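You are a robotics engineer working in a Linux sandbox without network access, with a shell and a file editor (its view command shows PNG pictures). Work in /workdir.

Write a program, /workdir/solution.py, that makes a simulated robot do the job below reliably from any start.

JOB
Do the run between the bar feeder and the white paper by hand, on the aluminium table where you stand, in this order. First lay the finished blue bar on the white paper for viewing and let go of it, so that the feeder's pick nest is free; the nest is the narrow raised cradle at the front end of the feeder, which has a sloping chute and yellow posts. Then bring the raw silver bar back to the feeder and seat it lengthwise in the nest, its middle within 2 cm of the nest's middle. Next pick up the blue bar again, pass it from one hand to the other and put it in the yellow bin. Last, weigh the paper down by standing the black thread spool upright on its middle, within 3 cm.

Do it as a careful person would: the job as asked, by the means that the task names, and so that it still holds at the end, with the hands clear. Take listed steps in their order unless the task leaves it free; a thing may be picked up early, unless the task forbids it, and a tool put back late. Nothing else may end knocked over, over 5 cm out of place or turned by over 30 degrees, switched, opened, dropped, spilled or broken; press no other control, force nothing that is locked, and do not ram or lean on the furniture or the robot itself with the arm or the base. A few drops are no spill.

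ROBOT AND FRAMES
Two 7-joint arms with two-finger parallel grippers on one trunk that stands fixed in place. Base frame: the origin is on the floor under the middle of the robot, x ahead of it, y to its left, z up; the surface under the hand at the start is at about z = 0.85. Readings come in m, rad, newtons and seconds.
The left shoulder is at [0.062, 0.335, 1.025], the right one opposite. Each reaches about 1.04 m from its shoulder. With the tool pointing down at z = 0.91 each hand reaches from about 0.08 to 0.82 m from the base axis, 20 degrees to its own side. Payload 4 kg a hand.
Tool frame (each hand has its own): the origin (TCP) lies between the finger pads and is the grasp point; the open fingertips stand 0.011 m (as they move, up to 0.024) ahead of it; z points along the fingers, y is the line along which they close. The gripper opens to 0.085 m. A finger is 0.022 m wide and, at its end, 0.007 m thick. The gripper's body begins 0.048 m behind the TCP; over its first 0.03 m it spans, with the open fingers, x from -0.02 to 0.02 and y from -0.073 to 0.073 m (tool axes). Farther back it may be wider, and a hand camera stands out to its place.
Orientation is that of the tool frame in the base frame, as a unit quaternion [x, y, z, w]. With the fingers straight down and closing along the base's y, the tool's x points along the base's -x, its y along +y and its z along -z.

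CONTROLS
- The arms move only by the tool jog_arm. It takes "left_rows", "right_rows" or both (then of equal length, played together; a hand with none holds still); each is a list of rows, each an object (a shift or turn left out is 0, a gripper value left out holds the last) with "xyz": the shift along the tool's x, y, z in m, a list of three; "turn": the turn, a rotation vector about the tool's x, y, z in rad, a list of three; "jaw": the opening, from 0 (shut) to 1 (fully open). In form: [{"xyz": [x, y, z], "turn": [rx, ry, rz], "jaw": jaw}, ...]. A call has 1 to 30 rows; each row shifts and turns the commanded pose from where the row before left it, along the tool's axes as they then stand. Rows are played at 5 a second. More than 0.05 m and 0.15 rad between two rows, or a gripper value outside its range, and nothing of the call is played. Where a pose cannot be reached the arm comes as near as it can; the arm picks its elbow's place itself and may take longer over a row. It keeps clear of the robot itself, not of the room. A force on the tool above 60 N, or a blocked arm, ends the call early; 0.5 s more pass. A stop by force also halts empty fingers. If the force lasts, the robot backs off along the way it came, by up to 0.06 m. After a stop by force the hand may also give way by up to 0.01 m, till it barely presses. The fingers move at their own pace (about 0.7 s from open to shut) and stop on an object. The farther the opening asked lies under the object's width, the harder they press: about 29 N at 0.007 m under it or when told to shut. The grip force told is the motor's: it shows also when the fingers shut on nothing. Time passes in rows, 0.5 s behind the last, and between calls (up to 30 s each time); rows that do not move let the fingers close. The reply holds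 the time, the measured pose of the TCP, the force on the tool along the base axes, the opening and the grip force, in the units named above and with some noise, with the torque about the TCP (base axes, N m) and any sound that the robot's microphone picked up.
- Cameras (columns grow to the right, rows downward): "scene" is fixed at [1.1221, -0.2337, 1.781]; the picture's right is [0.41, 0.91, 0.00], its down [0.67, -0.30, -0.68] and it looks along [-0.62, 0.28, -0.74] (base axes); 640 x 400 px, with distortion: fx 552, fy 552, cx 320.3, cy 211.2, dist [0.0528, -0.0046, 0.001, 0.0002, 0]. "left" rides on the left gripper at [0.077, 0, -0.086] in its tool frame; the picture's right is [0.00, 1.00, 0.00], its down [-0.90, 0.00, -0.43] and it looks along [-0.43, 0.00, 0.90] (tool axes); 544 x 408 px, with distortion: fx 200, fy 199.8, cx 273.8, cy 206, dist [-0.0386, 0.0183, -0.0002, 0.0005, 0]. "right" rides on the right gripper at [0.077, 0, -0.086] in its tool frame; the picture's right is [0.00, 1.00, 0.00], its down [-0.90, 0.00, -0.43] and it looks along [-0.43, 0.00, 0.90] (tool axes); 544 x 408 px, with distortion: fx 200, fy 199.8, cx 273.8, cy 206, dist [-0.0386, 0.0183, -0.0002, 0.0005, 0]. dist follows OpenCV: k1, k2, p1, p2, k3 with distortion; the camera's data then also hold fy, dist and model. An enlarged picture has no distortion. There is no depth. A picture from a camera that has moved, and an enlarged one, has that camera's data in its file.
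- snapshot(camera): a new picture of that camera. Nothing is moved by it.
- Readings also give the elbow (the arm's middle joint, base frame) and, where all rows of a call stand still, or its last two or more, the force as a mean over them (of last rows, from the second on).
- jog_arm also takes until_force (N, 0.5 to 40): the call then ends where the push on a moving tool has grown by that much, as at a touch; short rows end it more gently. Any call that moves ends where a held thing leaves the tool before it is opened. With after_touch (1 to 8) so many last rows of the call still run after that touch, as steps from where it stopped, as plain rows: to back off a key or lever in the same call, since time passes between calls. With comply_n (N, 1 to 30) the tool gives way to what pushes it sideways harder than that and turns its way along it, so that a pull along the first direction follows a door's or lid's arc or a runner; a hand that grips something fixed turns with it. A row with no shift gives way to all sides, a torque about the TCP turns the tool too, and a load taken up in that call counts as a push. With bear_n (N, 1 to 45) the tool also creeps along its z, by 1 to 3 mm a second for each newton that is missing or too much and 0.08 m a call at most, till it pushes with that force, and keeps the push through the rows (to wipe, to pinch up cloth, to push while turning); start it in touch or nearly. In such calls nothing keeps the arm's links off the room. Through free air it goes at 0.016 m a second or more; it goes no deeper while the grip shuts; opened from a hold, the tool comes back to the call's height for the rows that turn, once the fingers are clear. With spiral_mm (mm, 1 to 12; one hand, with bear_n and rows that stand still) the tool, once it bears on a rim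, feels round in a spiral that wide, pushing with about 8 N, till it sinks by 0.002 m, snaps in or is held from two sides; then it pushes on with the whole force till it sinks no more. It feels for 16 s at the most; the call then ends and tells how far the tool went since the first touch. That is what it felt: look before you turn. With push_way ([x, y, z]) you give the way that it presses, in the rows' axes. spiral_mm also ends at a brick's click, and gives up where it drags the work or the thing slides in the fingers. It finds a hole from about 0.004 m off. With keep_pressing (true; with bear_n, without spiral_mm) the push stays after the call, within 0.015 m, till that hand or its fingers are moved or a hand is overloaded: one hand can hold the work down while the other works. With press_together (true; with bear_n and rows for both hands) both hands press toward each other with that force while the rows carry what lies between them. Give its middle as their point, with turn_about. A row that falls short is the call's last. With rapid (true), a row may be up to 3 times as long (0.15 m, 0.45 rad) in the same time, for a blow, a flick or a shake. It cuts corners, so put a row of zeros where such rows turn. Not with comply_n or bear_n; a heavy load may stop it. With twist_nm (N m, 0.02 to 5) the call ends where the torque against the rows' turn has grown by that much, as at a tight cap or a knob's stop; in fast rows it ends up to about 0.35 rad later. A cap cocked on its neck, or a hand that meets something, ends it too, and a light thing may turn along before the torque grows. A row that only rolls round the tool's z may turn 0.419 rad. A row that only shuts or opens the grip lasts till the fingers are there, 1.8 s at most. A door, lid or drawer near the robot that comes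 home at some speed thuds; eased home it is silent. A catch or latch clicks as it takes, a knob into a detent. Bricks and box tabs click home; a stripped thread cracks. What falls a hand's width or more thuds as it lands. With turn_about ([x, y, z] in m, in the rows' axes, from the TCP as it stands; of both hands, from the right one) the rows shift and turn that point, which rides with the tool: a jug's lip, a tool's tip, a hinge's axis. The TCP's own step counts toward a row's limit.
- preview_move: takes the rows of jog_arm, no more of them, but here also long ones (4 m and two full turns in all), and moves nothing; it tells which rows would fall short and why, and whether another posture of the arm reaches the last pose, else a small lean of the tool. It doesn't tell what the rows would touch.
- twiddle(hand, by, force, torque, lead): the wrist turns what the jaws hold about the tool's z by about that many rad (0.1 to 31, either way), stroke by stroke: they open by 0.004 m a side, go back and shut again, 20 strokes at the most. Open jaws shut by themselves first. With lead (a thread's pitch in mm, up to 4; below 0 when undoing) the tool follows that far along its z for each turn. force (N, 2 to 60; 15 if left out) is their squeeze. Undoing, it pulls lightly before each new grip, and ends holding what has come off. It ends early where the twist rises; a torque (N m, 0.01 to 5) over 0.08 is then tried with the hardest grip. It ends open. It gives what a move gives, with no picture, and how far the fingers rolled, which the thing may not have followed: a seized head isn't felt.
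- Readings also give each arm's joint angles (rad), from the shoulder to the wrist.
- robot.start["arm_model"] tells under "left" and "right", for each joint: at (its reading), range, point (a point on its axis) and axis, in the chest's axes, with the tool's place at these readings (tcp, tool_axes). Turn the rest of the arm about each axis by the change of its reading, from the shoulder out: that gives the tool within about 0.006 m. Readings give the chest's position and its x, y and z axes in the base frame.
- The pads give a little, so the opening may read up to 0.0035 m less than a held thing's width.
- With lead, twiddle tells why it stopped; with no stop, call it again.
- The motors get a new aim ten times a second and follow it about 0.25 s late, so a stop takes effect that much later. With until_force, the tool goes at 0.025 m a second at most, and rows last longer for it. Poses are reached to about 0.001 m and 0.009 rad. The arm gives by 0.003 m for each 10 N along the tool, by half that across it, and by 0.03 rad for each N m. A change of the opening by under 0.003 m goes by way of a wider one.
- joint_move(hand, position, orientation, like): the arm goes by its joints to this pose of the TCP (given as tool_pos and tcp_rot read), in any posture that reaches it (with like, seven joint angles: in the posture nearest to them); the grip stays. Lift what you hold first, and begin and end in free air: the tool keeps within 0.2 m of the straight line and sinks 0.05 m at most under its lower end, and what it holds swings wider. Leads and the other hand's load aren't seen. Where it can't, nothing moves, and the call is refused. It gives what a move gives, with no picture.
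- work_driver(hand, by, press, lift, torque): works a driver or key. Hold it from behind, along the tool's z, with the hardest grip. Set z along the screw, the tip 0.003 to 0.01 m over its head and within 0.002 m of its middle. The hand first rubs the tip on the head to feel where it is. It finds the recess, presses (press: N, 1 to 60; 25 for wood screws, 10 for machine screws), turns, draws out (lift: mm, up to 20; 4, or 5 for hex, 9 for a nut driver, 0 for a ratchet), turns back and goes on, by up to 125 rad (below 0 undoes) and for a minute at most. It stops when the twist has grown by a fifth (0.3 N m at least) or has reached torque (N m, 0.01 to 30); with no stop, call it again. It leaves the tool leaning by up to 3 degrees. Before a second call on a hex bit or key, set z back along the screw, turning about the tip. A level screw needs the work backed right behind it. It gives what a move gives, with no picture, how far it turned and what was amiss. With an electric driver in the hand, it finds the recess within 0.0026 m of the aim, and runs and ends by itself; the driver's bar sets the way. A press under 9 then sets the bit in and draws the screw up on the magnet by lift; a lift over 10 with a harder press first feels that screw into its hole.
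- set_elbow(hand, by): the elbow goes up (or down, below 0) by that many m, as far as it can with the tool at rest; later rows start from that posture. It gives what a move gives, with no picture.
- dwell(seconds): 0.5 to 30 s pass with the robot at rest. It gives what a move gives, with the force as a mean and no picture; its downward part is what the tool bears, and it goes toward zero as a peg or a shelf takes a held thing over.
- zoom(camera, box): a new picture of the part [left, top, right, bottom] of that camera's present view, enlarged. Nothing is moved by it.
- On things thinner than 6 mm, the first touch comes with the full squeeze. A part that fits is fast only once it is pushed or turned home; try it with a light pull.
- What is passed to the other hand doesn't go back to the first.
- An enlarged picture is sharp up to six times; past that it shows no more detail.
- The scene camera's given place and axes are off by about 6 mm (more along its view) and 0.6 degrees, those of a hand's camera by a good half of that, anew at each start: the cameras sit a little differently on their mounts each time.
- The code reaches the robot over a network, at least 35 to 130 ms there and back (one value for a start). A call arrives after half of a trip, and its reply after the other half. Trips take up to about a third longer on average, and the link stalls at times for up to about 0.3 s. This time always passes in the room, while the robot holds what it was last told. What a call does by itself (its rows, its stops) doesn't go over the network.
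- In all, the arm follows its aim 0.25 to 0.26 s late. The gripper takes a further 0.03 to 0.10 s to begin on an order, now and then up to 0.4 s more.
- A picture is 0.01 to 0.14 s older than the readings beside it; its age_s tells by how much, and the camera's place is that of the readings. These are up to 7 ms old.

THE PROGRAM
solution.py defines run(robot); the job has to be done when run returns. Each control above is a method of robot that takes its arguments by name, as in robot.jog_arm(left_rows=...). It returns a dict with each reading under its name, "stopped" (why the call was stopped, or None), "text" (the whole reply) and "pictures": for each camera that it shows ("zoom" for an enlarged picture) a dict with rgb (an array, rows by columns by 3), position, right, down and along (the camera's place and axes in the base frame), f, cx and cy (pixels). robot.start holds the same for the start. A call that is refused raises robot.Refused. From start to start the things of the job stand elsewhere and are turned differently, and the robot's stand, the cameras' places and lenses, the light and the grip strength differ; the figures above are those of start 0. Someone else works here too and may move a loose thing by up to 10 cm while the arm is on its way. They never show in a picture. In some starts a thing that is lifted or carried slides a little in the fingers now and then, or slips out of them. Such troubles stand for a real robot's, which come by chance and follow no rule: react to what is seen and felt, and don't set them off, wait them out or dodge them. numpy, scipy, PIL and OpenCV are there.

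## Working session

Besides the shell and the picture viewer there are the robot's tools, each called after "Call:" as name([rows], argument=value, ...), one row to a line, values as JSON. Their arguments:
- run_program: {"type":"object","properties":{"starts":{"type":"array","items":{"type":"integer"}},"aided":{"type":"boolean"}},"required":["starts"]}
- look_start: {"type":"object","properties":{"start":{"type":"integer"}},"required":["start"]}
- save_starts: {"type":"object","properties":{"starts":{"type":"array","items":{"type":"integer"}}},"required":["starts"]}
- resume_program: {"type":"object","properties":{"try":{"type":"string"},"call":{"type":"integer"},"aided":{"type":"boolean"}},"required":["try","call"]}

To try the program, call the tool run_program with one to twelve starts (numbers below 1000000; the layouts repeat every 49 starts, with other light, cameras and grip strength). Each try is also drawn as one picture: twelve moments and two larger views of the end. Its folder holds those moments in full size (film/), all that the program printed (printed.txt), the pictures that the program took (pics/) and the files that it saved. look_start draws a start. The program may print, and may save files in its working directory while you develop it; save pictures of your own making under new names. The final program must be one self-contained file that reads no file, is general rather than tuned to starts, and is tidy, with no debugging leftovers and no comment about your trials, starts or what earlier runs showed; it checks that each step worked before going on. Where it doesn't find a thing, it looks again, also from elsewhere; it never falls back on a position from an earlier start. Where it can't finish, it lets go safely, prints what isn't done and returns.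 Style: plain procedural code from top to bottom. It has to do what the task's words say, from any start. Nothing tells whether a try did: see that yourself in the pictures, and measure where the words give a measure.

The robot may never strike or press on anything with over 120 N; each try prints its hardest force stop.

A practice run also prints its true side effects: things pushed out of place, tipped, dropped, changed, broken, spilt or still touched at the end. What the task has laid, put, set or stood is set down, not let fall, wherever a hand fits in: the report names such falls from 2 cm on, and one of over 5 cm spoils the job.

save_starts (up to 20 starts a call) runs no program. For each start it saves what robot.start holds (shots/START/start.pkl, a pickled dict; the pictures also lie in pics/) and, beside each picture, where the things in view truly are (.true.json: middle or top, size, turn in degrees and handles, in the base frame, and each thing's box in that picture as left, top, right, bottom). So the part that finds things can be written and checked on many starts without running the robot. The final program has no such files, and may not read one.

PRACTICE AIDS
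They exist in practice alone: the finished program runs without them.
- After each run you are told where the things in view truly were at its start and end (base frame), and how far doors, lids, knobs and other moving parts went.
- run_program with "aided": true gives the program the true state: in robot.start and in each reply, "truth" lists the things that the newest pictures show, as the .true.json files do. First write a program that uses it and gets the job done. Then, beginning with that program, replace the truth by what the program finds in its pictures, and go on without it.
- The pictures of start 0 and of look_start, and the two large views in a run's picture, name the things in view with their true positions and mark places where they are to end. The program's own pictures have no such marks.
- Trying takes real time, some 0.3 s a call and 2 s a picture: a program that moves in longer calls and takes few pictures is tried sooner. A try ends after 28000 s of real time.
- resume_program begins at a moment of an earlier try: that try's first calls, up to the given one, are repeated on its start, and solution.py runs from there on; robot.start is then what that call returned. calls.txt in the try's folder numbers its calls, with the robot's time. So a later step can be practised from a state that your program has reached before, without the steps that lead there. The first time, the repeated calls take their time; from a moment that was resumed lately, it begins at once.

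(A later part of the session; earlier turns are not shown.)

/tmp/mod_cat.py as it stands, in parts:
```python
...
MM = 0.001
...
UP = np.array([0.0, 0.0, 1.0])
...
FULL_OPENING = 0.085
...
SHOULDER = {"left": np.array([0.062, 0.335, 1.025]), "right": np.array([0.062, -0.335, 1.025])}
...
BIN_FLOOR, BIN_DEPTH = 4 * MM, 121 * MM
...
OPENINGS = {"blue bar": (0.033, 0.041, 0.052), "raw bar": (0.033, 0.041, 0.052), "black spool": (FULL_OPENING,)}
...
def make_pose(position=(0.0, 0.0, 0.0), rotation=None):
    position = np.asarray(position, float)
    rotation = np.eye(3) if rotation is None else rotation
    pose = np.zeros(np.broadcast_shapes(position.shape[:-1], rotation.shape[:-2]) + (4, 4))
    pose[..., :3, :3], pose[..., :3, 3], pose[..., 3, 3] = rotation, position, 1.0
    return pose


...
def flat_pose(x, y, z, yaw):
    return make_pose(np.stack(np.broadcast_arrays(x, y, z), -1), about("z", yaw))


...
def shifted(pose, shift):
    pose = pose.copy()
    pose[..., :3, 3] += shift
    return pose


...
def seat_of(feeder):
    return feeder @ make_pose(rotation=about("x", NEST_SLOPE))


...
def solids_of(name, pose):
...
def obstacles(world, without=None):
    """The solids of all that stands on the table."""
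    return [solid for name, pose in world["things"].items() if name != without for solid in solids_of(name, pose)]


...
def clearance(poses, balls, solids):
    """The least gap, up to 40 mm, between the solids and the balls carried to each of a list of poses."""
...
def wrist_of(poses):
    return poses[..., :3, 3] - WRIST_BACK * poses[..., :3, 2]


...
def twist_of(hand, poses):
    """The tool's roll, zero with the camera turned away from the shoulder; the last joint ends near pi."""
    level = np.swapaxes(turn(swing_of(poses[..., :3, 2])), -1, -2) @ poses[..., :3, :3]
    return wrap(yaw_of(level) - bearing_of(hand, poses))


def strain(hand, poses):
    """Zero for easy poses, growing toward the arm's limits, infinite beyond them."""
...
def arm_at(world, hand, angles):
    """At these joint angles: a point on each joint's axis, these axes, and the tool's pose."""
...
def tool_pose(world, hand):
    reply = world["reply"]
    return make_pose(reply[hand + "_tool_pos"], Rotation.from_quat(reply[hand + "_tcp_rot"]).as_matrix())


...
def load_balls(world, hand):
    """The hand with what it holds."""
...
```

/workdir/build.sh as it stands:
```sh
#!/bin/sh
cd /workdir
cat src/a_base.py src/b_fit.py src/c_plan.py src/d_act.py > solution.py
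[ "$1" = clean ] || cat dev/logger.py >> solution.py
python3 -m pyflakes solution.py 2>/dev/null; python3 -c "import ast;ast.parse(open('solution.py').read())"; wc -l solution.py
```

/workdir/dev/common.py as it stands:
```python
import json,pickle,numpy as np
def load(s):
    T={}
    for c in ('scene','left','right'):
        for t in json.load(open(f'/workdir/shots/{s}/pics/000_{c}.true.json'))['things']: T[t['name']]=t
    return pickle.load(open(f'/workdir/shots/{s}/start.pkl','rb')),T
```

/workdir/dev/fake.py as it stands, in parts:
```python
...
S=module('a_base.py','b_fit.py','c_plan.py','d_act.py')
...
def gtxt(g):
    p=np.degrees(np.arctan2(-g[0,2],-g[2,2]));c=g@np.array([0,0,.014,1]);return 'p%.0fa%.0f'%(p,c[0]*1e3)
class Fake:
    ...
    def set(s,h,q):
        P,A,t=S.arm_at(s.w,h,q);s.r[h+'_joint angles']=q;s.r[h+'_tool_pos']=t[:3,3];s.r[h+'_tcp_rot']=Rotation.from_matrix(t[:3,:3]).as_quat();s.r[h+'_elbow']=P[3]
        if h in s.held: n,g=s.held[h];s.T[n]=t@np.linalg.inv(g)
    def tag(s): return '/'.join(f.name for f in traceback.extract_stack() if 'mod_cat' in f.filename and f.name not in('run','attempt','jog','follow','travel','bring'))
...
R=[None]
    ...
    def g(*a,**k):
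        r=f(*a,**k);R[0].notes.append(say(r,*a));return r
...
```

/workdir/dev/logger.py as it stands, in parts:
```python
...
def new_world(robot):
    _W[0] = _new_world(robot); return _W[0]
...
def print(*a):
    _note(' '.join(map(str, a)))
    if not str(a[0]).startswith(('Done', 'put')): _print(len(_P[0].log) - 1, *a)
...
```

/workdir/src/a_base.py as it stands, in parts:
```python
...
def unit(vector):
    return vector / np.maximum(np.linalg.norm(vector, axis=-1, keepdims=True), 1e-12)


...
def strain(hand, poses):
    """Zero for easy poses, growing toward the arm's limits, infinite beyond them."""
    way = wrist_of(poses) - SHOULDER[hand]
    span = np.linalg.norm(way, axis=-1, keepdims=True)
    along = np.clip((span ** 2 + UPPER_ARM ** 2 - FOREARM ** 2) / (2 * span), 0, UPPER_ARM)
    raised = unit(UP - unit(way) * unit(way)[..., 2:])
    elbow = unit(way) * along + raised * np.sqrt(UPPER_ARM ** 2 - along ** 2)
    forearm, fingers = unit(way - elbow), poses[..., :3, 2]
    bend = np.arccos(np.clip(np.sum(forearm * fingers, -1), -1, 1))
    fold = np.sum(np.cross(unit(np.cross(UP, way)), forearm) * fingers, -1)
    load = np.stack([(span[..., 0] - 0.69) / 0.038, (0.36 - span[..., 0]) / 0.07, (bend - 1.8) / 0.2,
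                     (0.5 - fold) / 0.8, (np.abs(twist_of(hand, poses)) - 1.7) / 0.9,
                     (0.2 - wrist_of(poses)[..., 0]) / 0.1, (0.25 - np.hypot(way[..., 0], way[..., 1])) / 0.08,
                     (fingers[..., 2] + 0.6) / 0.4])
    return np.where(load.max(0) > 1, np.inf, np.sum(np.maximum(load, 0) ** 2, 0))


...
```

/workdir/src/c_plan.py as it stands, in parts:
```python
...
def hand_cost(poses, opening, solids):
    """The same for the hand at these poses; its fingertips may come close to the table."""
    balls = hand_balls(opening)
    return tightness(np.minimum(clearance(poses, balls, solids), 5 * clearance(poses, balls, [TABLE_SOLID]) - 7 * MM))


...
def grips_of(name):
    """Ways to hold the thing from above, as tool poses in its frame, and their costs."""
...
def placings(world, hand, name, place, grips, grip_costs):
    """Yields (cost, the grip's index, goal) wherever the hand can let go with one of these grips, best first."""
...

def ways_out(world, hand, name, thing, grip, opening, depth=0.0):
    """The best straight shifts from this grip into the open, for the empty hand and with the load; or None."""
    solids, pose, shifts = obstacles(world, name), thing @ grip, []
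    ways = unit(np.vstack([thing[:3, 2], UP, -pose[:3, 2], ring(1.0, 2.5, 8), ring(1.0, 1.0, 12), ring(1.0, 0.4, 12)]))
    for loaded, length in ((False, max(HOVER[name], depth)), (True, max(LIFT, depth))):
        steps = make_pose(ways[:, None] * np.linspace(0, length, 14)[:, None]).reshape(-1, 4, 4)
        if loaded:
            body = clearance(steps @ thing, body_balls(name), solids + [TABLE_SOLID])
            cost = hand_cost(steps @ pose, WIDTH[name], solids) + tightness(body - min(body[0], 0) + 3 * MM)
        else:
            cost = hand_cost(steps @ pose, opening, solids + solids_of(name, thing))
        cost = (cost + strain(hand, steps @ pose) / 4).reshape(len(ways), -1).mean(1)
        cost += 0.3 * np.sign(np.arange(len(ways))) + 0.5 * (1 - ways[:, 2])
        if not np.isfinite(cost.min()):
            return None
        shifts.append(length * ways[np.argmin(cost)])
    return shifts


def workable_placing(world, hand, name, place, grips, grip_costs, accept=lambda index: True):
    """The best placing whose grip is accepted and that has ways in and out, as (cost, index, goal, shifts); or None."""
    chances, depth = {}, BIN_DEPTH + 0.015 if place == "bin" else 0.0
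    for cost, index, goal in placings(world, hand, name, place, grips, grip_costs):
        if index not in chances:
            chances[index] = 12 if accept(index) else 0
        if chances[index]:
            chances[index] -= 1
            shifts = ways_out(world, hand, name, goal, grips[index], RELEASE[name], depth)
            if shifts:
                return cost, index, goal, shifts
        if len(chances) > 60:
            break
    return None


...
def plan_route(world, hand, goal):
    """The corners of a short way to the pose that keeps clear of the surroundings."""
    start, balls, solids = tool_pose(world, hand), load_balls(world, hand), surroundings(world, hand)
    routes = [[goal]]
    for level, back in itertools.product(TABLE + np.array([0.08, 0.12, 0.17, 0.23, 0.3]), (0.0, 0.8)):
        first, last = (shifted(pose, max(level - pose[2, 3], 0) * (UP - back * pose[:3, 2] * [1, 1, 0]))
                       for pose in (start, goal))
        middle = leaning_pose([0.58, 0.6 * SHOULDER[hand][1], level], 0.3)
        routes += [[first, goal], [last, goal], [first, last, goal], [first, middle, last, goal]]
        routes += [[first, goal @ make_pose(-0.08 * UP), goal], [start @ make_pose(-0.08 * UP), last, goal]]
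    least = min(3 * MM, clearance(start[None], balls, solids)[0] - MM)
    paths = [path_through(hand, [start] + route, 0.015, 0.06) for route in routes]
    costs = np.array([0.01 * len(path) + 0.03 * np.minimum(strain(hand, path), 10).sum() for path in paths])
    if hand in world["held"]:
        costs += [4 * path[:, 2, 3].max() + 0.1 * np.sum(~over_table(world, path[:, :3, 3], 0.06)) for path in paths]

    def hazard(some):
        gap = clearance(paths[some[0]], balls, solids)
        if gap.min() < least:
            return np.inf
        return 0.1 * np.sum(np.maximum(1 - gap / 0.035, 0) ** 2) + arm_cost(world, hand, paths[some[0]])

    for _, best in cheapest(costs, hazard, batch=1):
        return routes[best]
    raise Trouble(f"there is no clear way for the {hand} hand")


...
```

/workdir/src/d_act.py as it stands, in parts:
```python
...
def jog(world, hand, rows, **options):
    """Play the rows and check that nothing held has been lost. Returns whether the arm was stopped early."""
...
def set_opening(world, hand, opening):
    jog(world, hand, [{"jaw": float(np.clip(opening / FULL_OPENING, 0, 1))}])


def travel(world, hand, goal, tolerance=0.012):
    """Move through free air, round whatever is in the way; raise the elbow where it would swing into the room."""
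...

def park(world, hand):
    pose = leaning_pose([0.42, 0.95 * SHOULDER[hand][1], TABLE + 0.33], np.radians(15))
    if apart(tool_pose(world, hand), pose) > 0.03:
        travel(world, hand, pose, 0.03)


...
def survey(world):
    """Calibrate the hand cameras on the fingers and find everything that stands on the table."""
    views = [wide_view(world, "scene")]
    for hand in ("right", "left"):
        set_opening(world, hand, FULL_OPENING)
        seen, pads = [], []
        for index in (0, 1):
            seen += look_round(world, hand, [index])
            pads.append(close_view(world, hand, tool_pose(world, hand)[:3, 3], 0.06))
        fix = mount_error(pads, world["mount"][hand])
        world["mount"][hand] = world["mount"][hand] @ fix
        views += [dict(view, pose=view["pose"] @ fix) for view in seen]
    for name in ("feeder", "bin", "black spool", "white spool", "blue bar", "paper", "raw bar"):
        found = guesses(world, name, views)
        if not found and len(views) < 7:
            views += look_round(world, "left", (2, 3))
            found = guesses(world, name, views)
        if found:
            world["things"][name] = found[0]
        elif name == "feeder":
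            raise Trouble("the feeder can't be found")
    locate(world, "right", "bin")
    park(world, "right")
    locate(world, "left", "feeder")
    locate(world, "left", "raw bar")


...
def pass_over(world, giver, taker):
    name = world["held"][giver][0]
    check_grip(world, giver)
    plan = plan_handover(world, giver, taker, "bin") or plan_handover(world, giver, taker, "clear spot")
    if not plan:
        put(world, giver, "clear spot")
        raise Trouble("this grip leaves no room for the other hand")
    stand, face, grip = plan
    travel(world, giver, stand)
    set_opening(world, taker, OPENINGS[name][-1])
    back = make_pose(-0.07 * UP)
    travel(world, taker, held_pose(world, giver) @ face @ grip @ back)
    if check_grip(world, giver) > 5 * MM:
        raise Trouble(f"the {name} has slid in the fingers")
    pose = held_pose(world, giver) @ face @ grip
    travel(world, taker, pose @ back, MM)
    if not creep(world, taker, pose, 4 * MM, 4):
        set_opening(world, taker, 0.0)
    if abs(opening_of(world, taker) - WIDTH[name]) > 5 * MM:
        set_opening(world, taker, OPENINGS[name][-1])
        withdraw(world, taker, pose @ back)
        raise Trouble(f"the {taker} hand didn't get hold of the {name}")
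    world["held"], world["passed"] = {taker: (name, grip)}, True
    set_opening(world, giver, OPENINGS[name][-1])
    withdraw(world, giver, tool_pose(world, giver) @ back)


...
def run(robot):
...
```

```bash
cd /workdir/dev; (OMP_NUM_THREADS=1 timeout 500 python3 fake.py '[28,29,30,31,33]' v > f1.txt 2>&1 &) ; OMP_NUM_THREADS=1 timeout 500 python3 fake.py '[34,36,37,38,39]' v > f2.txt 2>&1; sleep 20; cat f1.txt f2.txt
```

```text
28 76s c83 q3 0.5 sw 24 blue>paper:p-22a16 | raw >nest:p-15a-8 | blue>other:p-7a-32 | HO p7a16 z[ 0.  -0.7 -0.7] | blac>paper:p-15a4
29 74s c85 q3 0.9 sw 33 blue>paper:p-22a0 | raw >nest:p-22a-8 | blue>other:p-15a-32 | HO p-15a0 z[ 0.  -0.7 -0.7] | set_elbow pass_blue_bar_to_bin/pass_over | blac>paper:p-22a5
30 60s c85 q3 0.8 sw 33 blue>paper:p-22a0 | raw >nest:p-22a-8 | blue>other:p-15a-32 | HO p-15a0 z[ 0.  -0.7 -0.7] | set_elbow pass_blue_bar_to_bin/pass_over | blac>paper:p-22a5
31 56s c85 q3 0.9 sw 39 blue>paper:p-22a0 | raw >nest:p-22a-8 | blue>other:p-15a-32 | HO p-15a0 z[ 0.  -0.7 -0.7] | set_elbow pass_blue_bar_to_bin/pass_over | blac>paper:p-22a5
33 52s c83 q3 1.0 sw 47 blue>paper:p-22a0 | raw >nest:p-22a-8 | blue>other:p-0a-32 | HO p7a16 z[ 0.  -0.7 -0.7] | blac>paper:p-7a2
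34 102s c84 q3 0.9 sw 45 blue>paper:p-30a0 | raw >nest:p-30a-8 | blue>other:p-22a-32 | HO p-15a0 z[-0.4 -0.6 -0.7] | LIMIT j7 0.03 pass_blue_bar_to_bin/pass_over | LIMIT j7 0.03 pass_blue_bar_to_bin/pass_over | LIMIT j7 0.10 pass_blue_bar_to_bin/pass_over/creep | LIMIT j7 0.10 pass_blue_bar_to_bin/pass_over/set_opening | LIMIT j7 0.10 pass_blue_bar_to_bin/put | blac>paper:p-30a7
36 136s c84 q3 1.9 sw 107 LIMIT j6 0.01 survey/set_opening | LIMIT j6 0.01 survey/look_round/go_to_lookout | LIMIT j7 1.91 survey/look_round/go_to_lookout | LIMIT j7 2.04 survey/look_round/go_to_lookout | LIMIT j7 2.32 survey/look_round/go_to_lookout | LIMIT j7 2.63 survey/locate/look_closely | LIMIT j7 2.63 survey/locate/look_closely | LIMIT j7 2.17 survey/locate/look_closely | LIMIT j7 1.02 survey/locate/look_closely | LIMIT j7 1.18 lay_blue_bar_on_paper/locate/look_closely | LIMIT j7 1.59 lay_blue_bar_on_paper/pick/locate/look_closely | LIMIT j7 1.59 lay_blue_bar_on_paper/pick/locate/look_closely | LIMIT j7 1.27 lay
37 48s c84 q3 0.7 sw 38 blue>paper:p-45a0 | raw >nest:p-30a-8 | blue>other:p-38a-32 | HO p-15a16 z[ 0.  -0.7 -0.7] | blac>paper:p-30a7
38 41s c83 q3 0.6 sw 29 blue>paper:p-15a0 | raw >nest:p-15a-8 | blue>other:p-7a-32 | HO p7a16 z[ 0.  -0.7 -0.7] | blac>paper:p-15a4
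39 34s c84 q3 0.8 sw 40 blue>paper:p-30a0 | raw >nest:p-22a-8 | blue>other:p-22a-32 | HO p-15a0 z[-0.4 -0.6 -0.7] | LIMIT j7 0.08 pass_blue_bar_to_bin/pass_over | LIMIT j7 0.08 pass_blue_bar_to_bin/pass_over | LIMIT j7 0.15 pass_blue_bar_to_bin/pass_over/creep | LIMIT j7 0.15 pass_blue_bar_to_bin/pass_over/set_opening | LIMIT j7 0.15 pass_blue_bar_to_bin/put | blac>paper:p-22a5
```

```bash
cd /workdir/dev; cat common.py | head -20; python3 - <<'EOF'
import common,numpy as np
np.set_printoptions(precision=2,suppress=True,linewidth=200)
for k in range(40):
    try: st,T=common.load(k)
    except Exception as e: print(k,'none');continue
    print(k,np.array(st['left_tool_pos']),np.array(st['left_joint angles']),np.array(st['right_tool_pos']),np.array(st['right_joint angles']))
print(st['arm_model']['left']['range'])
EOF
```

```text
import json,pickle,numpy as np
def load(s):
    T={}
    for c in ('scene','left','right'):
        for t in json.load(open(f'/workdir/shots/{s}/pics/000_{c}.true.json'))['things']: T[t['name']]=t
    return pickle.load(open(f'/workdir/shots/{s}/start.pkl','rb')),T
0 [0.32 0.2  1.23] [ 0.41 -0.01 -0.06  1.26  0.    1.89  2.67] [ 0.36 -0.09  1.23] [ 0.61  0.22 -0.06  1.    0.01  1.92  2.47]
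1 [0.35 0.15 1.23] [ 0.52  0.1  -0.05  1.15  0.01  1.9   2.57] [ 0.33 -0.17  1.23] [ 0.51  0.04 -0.    1.21  0.    1.89  2.63]
2 [0.33 0.18 1.23] [0.51 0.03 0.   1.22 0.   1.89 2.63] [ 0.35 -0.15  1.23] [ 0.51  0.1  -0.07  1.15  0.01  1.9   2.57]
3 [0.35 0.13 1.23] [ 0.34  0.15 -0.33  1.1   0.05  1.9   2.5 ] [ 0.35 -0.14  1.23] [ 0.52  0.11 -0.06  1.13  0.01  1.9   2.56]
4 [0.32 0.19 1.23] [ 0.54 -0.    0.06  1.25  0.    1.89  2.66] [ 0.36 -0.1   1.23] [ 0.62  0.2  -0.03  1.03  0.01  1.92  2.49]
5 [0.34 0.15 1.23] [ 0.38  0.1  -0.21  1.15  0.02  1.9   2.56] [ 0.34 -0.16  1.26] [ 0.5   0.09 -0.05  1.08  0.01  1.97  2.6 ]
6 [0.32 0.21 1.26] [ 0.79 -0.02  0.33  1.2   0.01  1.97  2.68] [ 0.35 -0.15  1.23] [ 0.51  0.1  -0.07  1.15  0.01  1.9   2.57]
7 [0.31 0.22 1.23] [ 1.67 -0.18  0.98  1.33  0.16  1.91  2.5 ] [ 0.37 -0.08  1.23] [ 0.67  0.24 -0.    0.98  0.    1.93  2.47]
8 [0.32 0.2  1.23] [ 1.54 -0.1   0.96  1.31  0.09  1.89  2.58] [ 0.36 -0.11  1.23] [ 0.62  0.17 -0.01  1.06  0.    1.91  2.52]
9 [0.32 0.19 1.23] [ 0.41 -0.   -0.07  1.26  0.    1.89  2.67] [ 0.34 -0.15  1.23] [ 0.55  0.09 -0.01  1.16  0.    1.9   2.59]
10 [0.35 0.14 1.23] [ 0.51  0.11 -0.07  1.13  0.01  1.9   2.56] [ 0.34 -0.17  1.23] [ 0.52  0.05 -0.    1.2   0.    1.89  2.62]
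11 [0.34 0.16 1.23] [ 0.5   0.08 -0.05  1.17  0.    1.89  2.59] [ 0.34 -0.15  1.23] [ 0.5   0.09 -0.06  1.15  0.01  1.9   2.58]
12 [0.32 0.2  1.23] [ 0.42 -0.01 -0.05  1.26  0.    1.89  2.68] [ 0.37 -0.07  1.26] [ 0.68  0.3  -0.03  0.81  0.01  2.04  2.44]
13 [0.33 0.18 1.23] [ 0.55  0.02  0.05  1.23 -0.    1.89  2.65] [ 0.36 -0.1   1.23] [ 0.62  0.2  -0.04  1.03  0.01  1.92  2.49]
14 [0.33 0.18 1.26] [ 0.47  0.05 -0.04  1.12  0.    1.97  2.63] [ 0.36 -0.1   1.23] [ 0.62  0.21 -0.05  1.01  0.01  1.92  2.48]
15 [0.34 0.43 1.23] [-0.14 -0.02  0.2   1.27  0.    1.89 -2.81] [0.38 0.02 1.23] [ 0.84  0.48 -0.01  0.61  0.    2.05  2.3 ]
16 [0.35 0.14 1.23] [ 0.47  0.12 -0.12  1.13  0.02  1.9   2.55] [ 0.35 -0.15  1.25] [ 0.45  0.13 -0.14  1.05  0.02  1.97  2.55]
17 [0.33 0.18 1.23] [0.53 0.02 0.03 1.23 0.   1.89 2.64] [ 0.36 -0.1   1.23] [ 0.61  0.21 -0.06  1.01  0.01  1.92  2.48]
18 [0.35 0.13 1.23] [ 0.34  0.14 -0.32  1.1   0.05  1.9   2.5 ] [ 0.36 -0.1   1.26] [ 0.62  0.23 -0.02  0.89  0.01  2.03  2.5 ]
19 [0.32 0.2  1.23] [ 1.88 -0.18  1.15  1.3   0.17  1.9   2.46] [ 0.36 -0.12  1.23] [ 0.54  0.15 -0.08  1.08  0.01  1.91  2.52]
20 [0.34 0.17 1.27] [ 0.48  0.08 -0.06  1.05  0.01  2.    2.61] [ 0.35 -0.15  1.23] [ 0.51  0.1  -0.06  1.15  0.01  1.9   2.57]
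21 [0.33 0.17 1.23] [ 0.42  0.05 -0.11  1.2   0.01  1.89  2.62] [ 0.33 -0.18  1.23] [ 0.48  0.04 -0.03  1.22  0.    1.89  2.63]
22 [0.33 0.18 1.23] [ 0.49  0.02 -0.01  1.23  0.    1.89  2.64] [ 0.37 -0.09  1.23] [ 0.66  0.23 -0.02  0.98  0.    1.93  2.47]
23 [0.33 0.18 1.23] [ 0.45  0.02 -0.04  1.23  0.    1.89  2.64] [ 0.35 -0.15  1.23] [ 0.51  0.09 -0.06  1.15  0.01  1.9   2.58]
24 [0.3  0.23 1.23] [ 0.86 -0.12  0.38  1.36  0.05  1.9   2.68] [ 0.37 -0.06  1.23] [ 0.69  0.28 -0.02  0.92  0.01  1.94  2.43]
25 [0.33 0.18 1.23] [0.51 0.04 0.   1.22 0.   1.89 2.63] [ 0.36 -0.1   1.23] [ 0.62  0.21 -0.04  1.02  0.01  1.92  2.48]
26 [0.34 0.17 1.23] [ 0.42  0.05 -0.11  1.2   0.01  1.89  2.62] [ 0.34 -0.16  1.23] [ 0.49  0.07 -0.04  1.19  0.    1.89  2.6 ]
27 [0.33 0.18 1.23] [ 0.46  0.04 -0.05  1.22  0.    1.89  2.63] [ 0.35 -0.13  1.23] [ 0.54  0.14 -0.08  1.1   0.01  1.9   2.53]
28 [0.31 0.22 1.23] [ 0.62 -0.07  0.18  1.31  0.01  1.89  2.7 ] [ 0.35 -0.13  1.23] [ 0.54  0.14 -0.07  1.1   0.01  1.9   2.54]
29 [0.33 0.17 1.23] [ 0.56  0.04  0.04  1.21 -0.    1.89  2.63] [ 0.35 -0.13  1.23] [ 0.53  0.14 -0.07  1.1   0.01  1.9   2.54]
30 [0.36 0.12 1.23] [ 0.53  0.15 -0.09  1.09  0.02  1.91  2.52] [ 0.34 -0.16  1.23] [ 0.49  0.06 -0.04  1.19  0.    1.89  2.61]
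31 [0.36 0.12 1.23] [ 0.42  0.16 -0.24  1.08  0.04  1.91  2.49] [ 0.34 -0.16  1.23] [ 0.5   0.07 -0.04  1.18  0.    1.89  2.6 ]
32 [0.33 0.19 1.26] [ 0.41  0.04 -0.09  1.13  0.    1.97  2.65] [ 0.36 -0.11  1.23] [ 0.63  0.18  0.01  1.06 -0.    1.91  2.52]
33 [0.3  0.23 1.26] [ 1.58 -0.19  0.9   1.27  0.16  1.99  2.52] [ 0.37 -0.04  1.23] [ 0.72  0.33 -0.03  0.85  0.01  1.96  2.4 ]
34 [0.36 0.11 1.23] [ 0.59  0.18 -0.06  1.05  0.01  1.91  2.5 ] [ 0.33 -0.19  1.23] [0.54 0.   0.05 1.25 0.   1.89 2.66]
35 [0.35 0.14 1.23] [ 0.47  0.12 -0.14  1.12  0.02  1.9   2.54] [ 0.36 -0.12  1.23] [ 0.56  0.17 -0.08  1.07  0.01  1.91  2.51]
36 [0.31 0.34 1.23] [ 1.43 -0.34  0.92  1.38  0.29  1.96  2.72] [0.38 0.02 1.23] [ 0.86  0.47  0.07  0.62 -0.04  2.05  2.33]
37 [0.34 0.16 1.23] [ 0.49  0.06 -0.05  1.19  0.    1.89  2.61] [ 0.34 -0.16  1.23] [ 0.5   0.07 -0.05  1.18  0.    1.89  2.59]
38 [0.31 0.21 1.23] [ 0.64 -0.06  0.18  1.31  0.01  1.89  2.69] [ 0.35 -0.13  1.23] [ 0.54  0.15 -0.08  1.09  0.01  1.9   2.53]
39 [0.34 0.16 1.23] [ 0.54  0.08 -0.01  1.17  0.    1.89  2.6 ] [ 0.35 -0.14  1.23] [ 0.53  0.12 -0.06  1.12  0.01  1.9   2.55]
[[-3.05433, 3.05433], [-2.19911, 2.19911], [-3.05433, 3.05433], [0.03491, 2.53073], [-3.05433, 3.05433], [-2.04204, 2.04204], [-3.05433, 3.05433]]
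```

```bash
cd /workdir; python3 - <<'EOF'
def sub(f,a,b):
    s=open(f).read(); assert s.count(a)==1,(f,a,s.count(a)); open(f,'w').write(s.replace(a,b))
D='src/d_act.py'
sub(D,'''def park(world, hand):''','''def unwind(world, hand):
    """Roll the tool away from the end of the last joint, where poses don't tell which way round it is."""
    angles = np.array(world["reply"][hand + "_joint angles"])
    _, axes, tool = arm_at(world, hand, angles)
    roll = float(-0.14 * np.sign(angles[-1] * axes[-1] @ tool[:3, 2]))
    jog(world, hand, [{"turn": [0, 0, roll]}] * int(max(abs(angles[-1]) - 2, 0) / 0.14))


def park(world, hand):''')
sub(D,'''        set_opening(world, hand, FULL_OPENING)
        seen, pads = [], []''','''        unwind(world, hand)
        set_opening(world, hand, FULL_OPENING)
        seen, pads = [], []''')
EOF
./build.sh; cd dev; (OMP_NUM_THREADS=1 timeout 500 python3 fake.py '[36,15]' v > f1.txt 2>&1 &) ; OMP_NUM_THREADS=1 timeout 500 python3 - > f2.txt 2>&1 <<'EOF'
from fake import *
import fake
for k in (39,34):
    r=R[0]=Fake(k)
    old=r.jog_arm
    def j(**kw):
        x=old(**kw)
        if 'pass_over' in r.tag():
            h='left' if 'left_rows' in kw else 'right'
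            print(h,np.round(x[h+'_joint angles'],2),'twist %.2f'%S.twist_of(h,S.tool_pose(r.w,h)))
        return x
    r.jog_arm=j
    S.run(r)
EOF
cat f1.txt f2.txt
```

```text
1671 solution.py
36 59s c83 q3 0.9 sw 37 LIMIT j6 0.01 survey/unwind | LIMIT j6 0.01 survey/set_opening | LIMIT j6 0.01 survey/look_round/go_to_lookout | blue>paper:p-7a16 | raw >nest:p-0a-8 | blue>other:p-0a-32 | HO p7a16 z[ 0.  -0.7 -0.7] | blac>paper:p-0a0
left [ 0.07  0.93 -0.36  1.09 -0.49  1.37  0.36] twist 0.08
right [ 0.24 -0.08  0.18  1.54  0.03  1.42 -0.06] twist -0.05
right [-0.07  0.54 -0.07  1.83 -1.15  0.96  3.14] twist 1.88
right [-0.07  0.54 -0.07  1.83 -1.15  0.96  3.14] twist 1.88
right [ 0.02  0.64 -0.12  1.82 -1.26  0.83  3.21] twist 1.80
right [ 0.02  0.64 -0.12  1.82 -1.26  0.83  3.21] twist 1.80
left [ 0.07  0.93 -0.36  1.09 -0.49  1.37  0.36] twist 0.08
left [ 0.02  0.92 -0.35  0.93 -0.48  1.55  0.32] twist -0.01
left [ 0.06  0.93 -0.38  1.09 -0.47  1.36  0.35] twist 0.08
right [ 0.08 -0.08  0.04  1.54  0.01  1.42 -0.04] twist -0.05
right [-0.21  0.56 -0.26  1.83 -1.07  0.88  3.09] twist 1.88
right [-0.21  0.56 -0.26  1.83 -1.07  0.88  3.09] twist 1.88
right [-0.11  0.67 -0.31  1.81 -1.17  0.73  3.16] twist 1.80
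right [-0.11  0.67 -0.31  1.81 -1.17  0.73  3.16] twist 1.80
left [ 0.06  0.93 -0.38  1.09 -0.47  1.36  0.35] twist 0.08
left [ 0.01  0.93 -0.37  0.93 -0.46  1.55  0.31] twist -0.01
```

```bash
cd /workdir; python3 - <<'EOF'
def sub(f,a,b):
    s=open(f).read(); assert s.count(a)==1,(f,a,s.count(a)); open(f,'w').write(s.replace(a,b))
A='src/a_base.py'
sub(A,'''    load = np.stack([(span[..., 0] - 0.69) / 0.038,''','''    roll = np.arccos(np.clip(np.sum(unit(np.cross(fingers, forearm)) * poses[..., :3, 1], -1), -1, 1))
    load = np.stack([(span[..., 0] - 0.69) / 0.038,''')
sub(A,'''                     (fingers[..., 2] + 0.6) / 0.4])''','''                     (fingers[..., 2] + 0.6) / 0.4, (roll - 2.3) / 0.6])''')
EOF
./build.sh; cd dev; (OMP_NUM_THREADS=1 timeout 550 python3 fake.py '[34,39,37,1,5,24,10]' v > f1.txt 2>&1 &) ; OMP_NUM_THREADS=1 timeout 550 python3 fake.py '[0,3,8,13,16,26,35,19]' v > f2.txt 2>&1; sleep 10; cat f1.txt f2.txt
```

```text
1672 solution.py
34 69s c83 q3 0.9 sw 49 blue>paper:p-30a0 | raw >nest:p-30a-8 | blue>other:p-22a-32 | HO p-0a0 z[ 0.  -0.7 -0.7] | blac>paper:p-30a7
39 62s c83 q3 0.8 sw 37 blue>paper:p-30a0 | raw >nest:p-22a-8 | blue>other:p-22a-32 | HO p-0a0 z[ 0.  -0.7 -0.7] | blac>paper:p-22a5
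37 59s c84 q3 0.7 sw 37 blue>paper:p-45a0 | raw >nest:p-30a-8 | blue>other:p-38a-32 | HO p-15a16 z[ 0.  -0.7 -0.7] | blac>paper:p-30a7
1 55s c83 q3 1.1 sw 54 blue>paper:p-53a-8 | raw >nest:p-45a0 | blue>other:p-45a-32 | HO p-15a16 z[ 0.  -0.7 -0.7] | ELBOW13 pass_blue_bar_to_bin/pass_over/withdraw/creep | ELBOW13 pass_blue_bar_to_bin/park | blac>paper:p-45a10
5 59s c83 q3 1.0 sw 48 blue>paper:p-53a0 | raw >nest:p-45a0 | blue>other:p-45a-32 | HO p-15a8 z[ 0.  -0.7 -0.7] | blac>paper:p-45a10
24 66s c85 q3 0.6 sw 28 blue>paper:p-30a0 | raw >nest:p-30a-8 | blue>other:p-22a-32 | HO p-0a0 z[ 0.  -0.7 -0.7] | blac>paper:p-30a7
10 74s c84 q3 0.9 sw 45 blue>paper:p-45a0 | raw >nest:p-45a0 | blue>other:p-45a-32 | HO p-15a16 z[ 0.  -0.7 -0.7] | ELBOW6 pass_blue_bar_to_bin/pass_over/withdraw/creep | ELBOW6 pass_blue_bar_to_bin/park | blac>paper:p-45a10
0 70s c83 q3 1.0 sw 47 blue>paper:p-15a0 | raw >nest:p-15a-8 | blue>other:p-15a-32 | HO p-15a0 z[ 0.3 -0.4 -0.9] | blac>paper:p-15a4
3 43s c56 q3 0.3 sw 16 blue>paper:p-30a-40 | raw >clear:p-0a0 | raw >nest:p-38a-8 | TROUBLE: THERE IS NO CLEAR WAY FOR THE LEFT HAND. | TROUBLE: THERE IS NO CLEAR WAY FOR THE LEFT HAND. | TROUBLE: THERE IS NO CLEAR WAY FOR THE LEFT HAND. | TROUBLE: THERE IS NO CLEAR WAY FOR THE LEFT HAND. | TROUBLE: THERE IS NO CLEAR WAY FOR THE LEFT HAND. | TROUBLE: THERE IS NO CLEAR WAY FOR THE LEFT HAND. | TROUBLE: THERE IS NO CLEAR WAY FOR THE LEFT HAND. | TROUBLE: THERE IS NO CLEAR WAY FOR THE LEFT HAND. | TROUBLE: THERE IS NO CLEAR WAY FOR THE LEFT HAND. | TROUBLE: THERE IS NO CLEAR WAY FOR THE LEFT HAND. | NOT DONE: SEAT THE 
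8 97s c83 q3 1.0 sw 49 blue>paper:p-38a-40 | raw >nest:p-15a-8 | blue>other:p-15a-32 | HO p-15a0 z[ 0.3 -0.4 -0.9] | blac>paper:p-15a4
13 46s c84 q3 1.1 sw 57 blue>paper:p-53a8 | raw >nest:p-15a-8 | blue>other:p-30a-32 | HO p-15a16 z[ 0.  -0.7 -0.7] | blac>paper:p-15a4
16 55s c84 q3 0.6 sw 30 blue>paper:p30a24 | raw >nest:p-15a-8 | blue>other:p-30a-32 | HO p-15a16 z[ 0.  -0.7 -0.7] | blac>paper:p-15a4
26 72s c83 q3 0.7 sw 36 blue>paper:p-22a24 | raw >nest:p-15a-8 | blue>other:p-22a-32 | HO p-15a24 z[ 0.  -0.7 -0.7] | blac>paper:p-15a4
35 73s c83 q3 0.7 sw 35 blue>paper:p-38a16 | raw >nest:p-30a-8 | blue>other:p-30a-32 | HO p-15a16 z[ 0.  -0.7 -0.7] | blac>paper:p-22a5
19 65s c84 q3 1.2 sw 47 blue>paper:p-22a24 | raw >nest:p-15a-8 | blue>other:p-7a-32 | HO p7a16 z[ 0.  -0.7 -0.7] | blac>paper:p-15a4
```

```bash
cd /workdir; python3 - <<'EOF'
def sub(f,a,b):
    s=open(f).read(); assert s.count(a)==1,(f,a,s.count(a)); open(f,'w').write(s.replace(a,b))
D='src/d_act.py'
sub(D,'''    stand, face, grip = plan
    travel(world, giver, stand)
    set_opening(world, taker, OPENINGS[name][-1])
    back = make_pose(-0.07 * UP)
''','''    (stand, face, grip), back = plan, make_pose(-0.07 * UP)
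    travel(world, giver, stand @ back)
    travel(world, giver, stand)
    set_opening(world, taker, OPENINGS[name][-1])
''')
EOF
./build.sh; cd dev; (OMP_NUM_THREADS=1 timeout 550 python3 fake.py '[10,1]' v > f1.txt 2>&1 &) ; OMP_NUM_THREADS=1 timeout 500 python3 - > f2.txt 2>&1 <<'EOF'
from fake import *
r=R[0]=Fake(3)
old=S.plan_route
def pr(w,h,g):
    try: return old(w,h,g)
    except S.Trouble:
        st=S.tool_pose(w,h);b=S.load_balls(w,h)
        print(r.tag(),st[:3,3],g[:3,3],g[:3,2],{n:p[:3,3] for n,p in w['things'].items()})
        for n,p in w['things'].items():
            so=S.solids_of(n,p)
            print(n,S.clearance(np.array([st,g]),b,so)*1e3)
        print('table',S.clearance(np.array([st,g]),b,[S.TABLE_SOLID])*1e3)
        raise SystemExit
S.plan_route=pr
S.run(r)
EOF
sleep 60; cat f1.txt f2.txt
```

```text
1672 solution.py
10 44s c85 q3 1.0 sw 48 blue>paper:p-45a0 | raw >nest:p-45a0 | blue>other:p-45a-32 | HO p-15a16 z[ 0.  -0.7 -0.7] | blac>paper:p-45a10
seat_raw_bar/put [ 0.54 -0.05  0.93] [0.9  0.19 0.98] [ 0.61  0.49 -0.63] {'feeder': array([0.91, 0.19, 0.93]), 'bin': array([ 0.86, -0.49,  0.85]), 'black spool': array([0.59, 0.4 , 0.9 ]), 'white spool': array([0.57, 0.16, 0.9 ]), 'paper': array([ 0.82, -0.15,  0.85]), 'blue bar': array([ 0.79, -0.15,  0.86])}
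feeder [40.    0.27]
bin [40. 40.]
black spool [40. 40.]
white spool [40. 40.]
paper [40. 40.]
blue bar [40. 40.]
table [40. 40.]
```

```bash
cd /workdir/dev; cat f1.txt; OMP_NUM_THREADS=1 timeout 500 python3 - <<'EOF'
from fake import *
r=R[0]=Fake(3)
w=S.new_world(r);w['things']=dict(r.T);w['things']['blue bar']=S.flat_pose(.79,-.15,.8625,0.)
grips,gc=S.grips_of('raw bar')
n=0;seen=set()
for cost,i,goal in S.placings(w,'left','raw bar','nest',grips,gc):
    if i in seen: continue
    seen.add(i)
    sh=S.ways_out(w,'left','raw bar',goal,grips[i],.04)
    pose=goal@grips[i]
    print('%.2f'%cost,gtxt(grips[i]),'strain %.2f'%S.strain('left',pose),'hand %.2f'%S.hand_cost(pose[None],.04,S.obstacles(w,'raw bar'))[0],sh and [S.unit(x) for x in sh], 'span',np.linalg.norm(S.wrist_of(pose)-S.SHOULDER['left']).round(3),np.linalg.norm(S.wrist_of(S.shifted(pose,.045*goal[:3,2]))-S.SHOULDER['left']).round(3))
    n+=1
    if n>14: break
print(S.seat_of(w['things']['feeder'])[:3,2])
EOF
grep -h "pick raw\|put raw" ../runs/*_start3/events.txt
```

```text
10 44s c85 q3 1.0 sw 48 blue>paper:p-45a0 | raw >nest:p-45a0 | blue>other:p-45a-32 | HO p-15a16 z[ 0.  -0.7 -0.7] | blac>paper:p-45a10
1 44s c84 q3 1.3 sw 57 blue>paper:p-53a-8 | raw >nest:p-45a0 | blue>other:p-45a-32 | HO p-15a16 z[ 0.  -0.7 -0.7] | blac>paper:p-45a10 | ELBOW20 clear_hands/park
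1.01 p-45a0 strain 0.03 hand 0.49 [array([ 0.  , -0.62,  0.79]), array([ 0.  , -0.62,  0.79])] span 0.694 0.712
1.06 p-45a0 strain 0.04 hand 0.21 [array([ 0.  , -0.62,  0.79]), array([ 0.  , -0.62,  0.79])] span 0.695 0.713
1.18 p-45a-8 strain 0.02 hand 0.35 [array([ 0.  , -0.62,  0.79]), array([ 0.  , -0.62,  0.79])] span 0.691 0.708
1.26 p-45a0 strain 0.03 hand 0.86 [array([ 0.  , -0.62,  0.79]), array([ 0.  , -0.62,  0.79])] span 0.694 0.711
1.27 p-45a-8 strain 0.02 hand 0.12 [array([ 0.  , -0.62,  0.79]), array([ 0.  , -0.62,  0.79])] span 0.692 0.709
1.37 p-45a-8 strain 0.02 hand 0.66 [array([ 0.  , -0.62,  0.79]), array([ 0.  , -0.62,  0.79])] span 0.69 0.708
1.49 p-45a0 strain 0.04 hand 0.07 [array([ 0.  , -0.62,  0.79]), array([ 0.  , -0.62,  0.79])] span 0.696 0.714
1.68 p-53a0 strain 0.23 hand 0.51 [array([ 0.  , -0.62,  0.79]), array([ 0.  , -0.62,  0.79])] span 0.659 0.675
1.73 p-45a-8 strain 0.03 hand 0.02 [array([ 0.  , -0.62,  0.79]), array([ 0.  , -0.62,  0.79])] span 0.692 0.71
1.87 p-53a0 strain 0.23 hand 0.16 [array([ 0.  , -0.62,  0.79]), array([ 0.  , -0.62,  0.79])] span 0.66 0.676
1.90 p-53a0 strain 0.24 hand 1.06 [array([ 0.  , -0.62,  0.79]), array([ 0.  , -0.62,  0.79])] span 0.658 0.675
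2.00 p-53a-8 strain 0.24 hand 0.51 [array([ 0.  , -0.62,  0.79]), array([ 0.  , -0.62,  0.79])] span 0.655 0.672
2.13 p-53a-8 strain 0.25 hand 1.25 [array([ 0.  , -0.62,  0.79]), array([ 0.  , -0.62,  0.79])] span 0.651 0.668
2.20 p-53a-8 strain 0.24 hand 0.16 [array([ 0.  , -0.62,  0.79]), array([ 0.  , -0.62,  0.79])] span 0.656 0.673
2.20 p-45a0 strain 0.05 hand 0.00 [array([ 0.  , -0.62,  0.79]), array([ 0.  , -0.62,  0.79])] span 0.697 0.714
[ 0.   -0.62  0.79]
56 pick raw bar for clear spot: p-0 a0.0 h1.2 op 52 in [0. 0. 1.] out [0. 0. 1.]
71 put raw bar clear spot True 1.0 [-0.3, 0.2, -2.3]
75 pick raw bar for nest: p-45 a0.0 h7.6 op 52 in [0. 0. 1.] out [0. 0. 1.]
91 put raw bar nest True 0.1 [0.8, -0.9, -0.8]
```

```bash
cd /workdir/dev; OMP_NUM_THREADS=1 timeout 500 python3 - <<'EOF'
from fake import *
r=R[0]=Fake(3)
w=S.new_world(r);w['things']=dict(r.T);w['things']['blue bar']=S.flat_pose(.79,-.15,.8625,0.)
grips,gc=S.grips_of('raw bar')
idx=[i for i in range(len(grips)) if gtxt(grips[i]) in('p-38a-8','p-37a-8')]
for i in idx:
  for cost,_,goal in S.placings(w,'left','raw bar','nest',grips[i][None],np.zeros(1)):
    sh=S.ways_out(w,'left','raw bar',goal,grips[i],.04)
    pose=goal@grips[i]
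    print('%.2f'%cost,gtxt(grips[i]),'strain %.2f'%S.strain('left',pose),sh and [S.unit(x) for x in sh], 'span',np.linalg.norm(S.wrist_of(pose)-S.SHOULDER['left']).round(3),(np.linalg.inv(w['things']['feeder'])@goal)[:3,3]*1e3)
EOF
```

```text
2.11 p-38a-8 strain 0.86 [array([-0.61, -0.49,  0.63]), array([0.  , 0.37, 0.93])] span 0.725 [3.   1.26 0.99]
1.84 p-38a-8 strain 0.90 [array([-0.61, -0.49,  0.63]), array([0.  , 0.37, 0.93])] span 0.726 [3.   1.26 0.99]
1.53 p-38a-8 strain 0.94 [array([-0.61, -0.49,  0.63]), array([0.  , 0.37, 0.93])] span 0.727 [3.   1.26 0.99]
1.34 p-38a-8 strain 0.98 [array([-0.61, -0.49,  0.63]), array([0.  , 0.71, 0.71])] span 0.728 [3.   1.26 0.99]
```

```bash
cd /workdir; python3 - <<'EOF'
def sub(f,a,b):
    s=open(f).read(); assert s.count(a)==1,(f,a,s.count(a)); open(f,'w').write(s.replace(a,b))
C='src/c_plan.py'
sub(C,'''def ways_out(world, hand, name, thing, grip, opening, depth=0.0):
    """The best straight shifts from this grip into the open, for the empty hand and with the load; or None."""
    solids, pose, shifts = obstacles(world, name), thing @ grip, []
''','''def ways_out(world, hand, name, thing, grip, opening, place=None):
    """The best straight shifts from this grip into the open, for the empty hand and with the load; or None.

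    A load comes square onto the place where it is set down; only into the bin it may come aslant.
    """
    solids, pose, shifts = obstacles(world, name), thing @ grip, []
    depth = BIN_DEPTH + 0.015 if place == "bin" else 0.0
''')
sub(C,'''        cost += 0.3 * np.sign(np.arange(len(ways))) + 0.5 * (1 - ways[:, 2])
''','''        cost += 0.5 * (1 - ways[:, 2])
        cost[1:] += np.inf if loaded and place not in (None, "bin") else 0.3
''')
sub(C,'''    chances, depth = {}, BIN_DEPTH + 0.015 if place == "bin" else 0.0
''','''    chances = {}
''')
sub(C,'''RELEASE[name], depth)''','''RELEASE[name], place)''')
sub(C,'''    least = min(3 * MM, clearance(start[None], balls, solids)[0] - MM)
''','''    at_start, at_goal = clearance(np.array([start, goal]), balls, solids)
    least = min(3 * MM, at_start - MM, max(at_goal - MM, 0))
''')
EOF
./build.sh; cd dev; (OMP_NUM_THREADS=1 timeout 560 python3 fake.py '[3,1,5,10,2,4,6,7,9]' v > f1.txt 2>&1 &) ; OMP_NUM_THREADS=1 timeout 560 python3 fake.py '[11,12,14,17,18,20,21,22,23]' v > f2.txt 2>&1; sleep 10; cat f1.txt f2.txt
```

```text
1678 solution.py
3 191s c392 q3 0.3 sw 16 blue>paper:p-30a-40 | raw >clear:p-0a0 | raw >clear:p-0a0 | raw >clear:p-0a0 | TROUBLE: THE RAW BAR CAN'T BE BROUGHT TO THE NEST. | raw >clear:p-0a0 | raw >clear:p-0a0 | raw >clear:p-0a0 | TROUBLE: THE RAW BAR CAN'T BE BROUGHT TO THE NEST. | raw >clear:p-0a0 | raw >clear:p-0a0 | raw >clear:p-0a0 | TROUBLE: THE RAW BAR CAN'T BE BROUGHT TO THE NEST. | raw >clear:p-0a0 | raw >clear:p-0a0 | raw >clear:p-0a0 | TROUBLE: THE RAW BAR CAN'T BE BROUGHT TO THE NEST. | raw >clear:p-0a0 | raw >clear:p-0a0 | raw >clear:p-0a0 | TROUBLE: THE RAW BAR CAN'T BE BROUGHT TO THE NEST. | raw >clear:p-0a0 | raw >clea
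1 66s c84 q3 1.3 sw 57 blue>paper:p-53a-8 | raw >nest:p-45a0 | blue>other:p-45a-32 | HO p-15a16 z[ 0.  -0.7 -0.7] | blac>paper:p-45a10 | ELBOW20 clear_hands/park
5 51s c84 q3 0.9 sw 46 blue>paper:p-53a0 | raw >nest:p-45a0 | blue>other:p-45a-32 | HO p-15a8 z[ 0.  -0.7 -0.7] | blac>paper:p-45a10
10 55s c85 q3 1.0 sw 48 blue>paper:p-45a0 | raw >nest:p-45a0 | blue>other:p-45a-32 | HO p-15a16 z[ 0.  -0.7 -0.7] | blac>paper:p-45a10
2 38s c84 q3 0.8 sw 40 blue>paper:p-30a0 | raw >nest:p-15a-8 | blue>other:p-15a-32 | HO p-15a0 z[ 0.3 -0.4 -0.9] | blac>paper:p-15a4
4 39s c85 q3 0.9 sw 31 blue>paper:p-38a32 | raw >nest:p-15a-8 | blue>other:p-15a-32 | HO p-15a0 z[ 0.3 -0.4 -0.9] | blac>paper:p-15a4
11 41s c84 q3 0.9 sw 44 blue>paper:p-45a8 | raw >nest:p-15a-8 | blue>other:p-22a-32 | HO p-0a0 z[ 0.  -0.7 -0.7] | blac>paper:p-15a4
12 66s c85 q3 0.8 sw 26 blue>paper:p-30a16 | raw >nest:p-15a-8 | blue>other:p-7a-32 | HO p7a16 z[ 0.  -0.7 -0.7] | blac>paper:p-30a7
14 44s c84 q3 0.5 sw 24 blue>paper:p-7a0 | raw >nest:p-15a-8 | blue>other:p-7a-32 | HO p7a16 z[ 0.  -0.7 -0.7] | blac>paper:p-15a4
17 51s c85 q3 0.8 sw 38 blue>paper:p-30a0 | raw >nest:p-22a0 | blue>other:p-22a-32 | HO p-0a0 z[ 0.  -0.7 -0.7] | blac>paper:p-22a5
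18 66s c86 q3 1.0 sw 40 blue>paper:p-22a0 | raw >nest:p-15a-8 | blue>other:p-15a-32 | HO p-15a0 z[ 0.3 -0.4 -0.9] | blac>paper:p-15a4
20 53s c85 q3 0.6 sw 26 blue>paper:p-30a0 | raw >nest:p-15a-8 | blue>other:p-15a-32 | HO p-15a0 z[ 0.3 -0.4 -0.9] | blac>paper:p-15a4
21 47s c84 q3 0.8 sw 36 blue>paper:p-22a0 | raw >nest:p-22a-8 | blue>other:p-15a-32 | HO p-15a0 z[ 0.3 -0.4 -0.9] | blac>paper:p-22a5
22 35s c84 q3 0.6 sw 30 blue>paper:p-30a-8 | raw >nest:p-15a-8 | blue>other:p-15a-32 | HO p-15a0 z[ 0.3 -0.4 -0.9] | blac>paper:p-15a4
23 37s c85 q3 0.9 sw 31 blue>paper:p-22a24 | raw >nest:p-15a-8 | blue>other:p-15a-32 | HO p-15a0 z[ 0.3 -0.4 -0.9] | blac>paper:p-15a4
```

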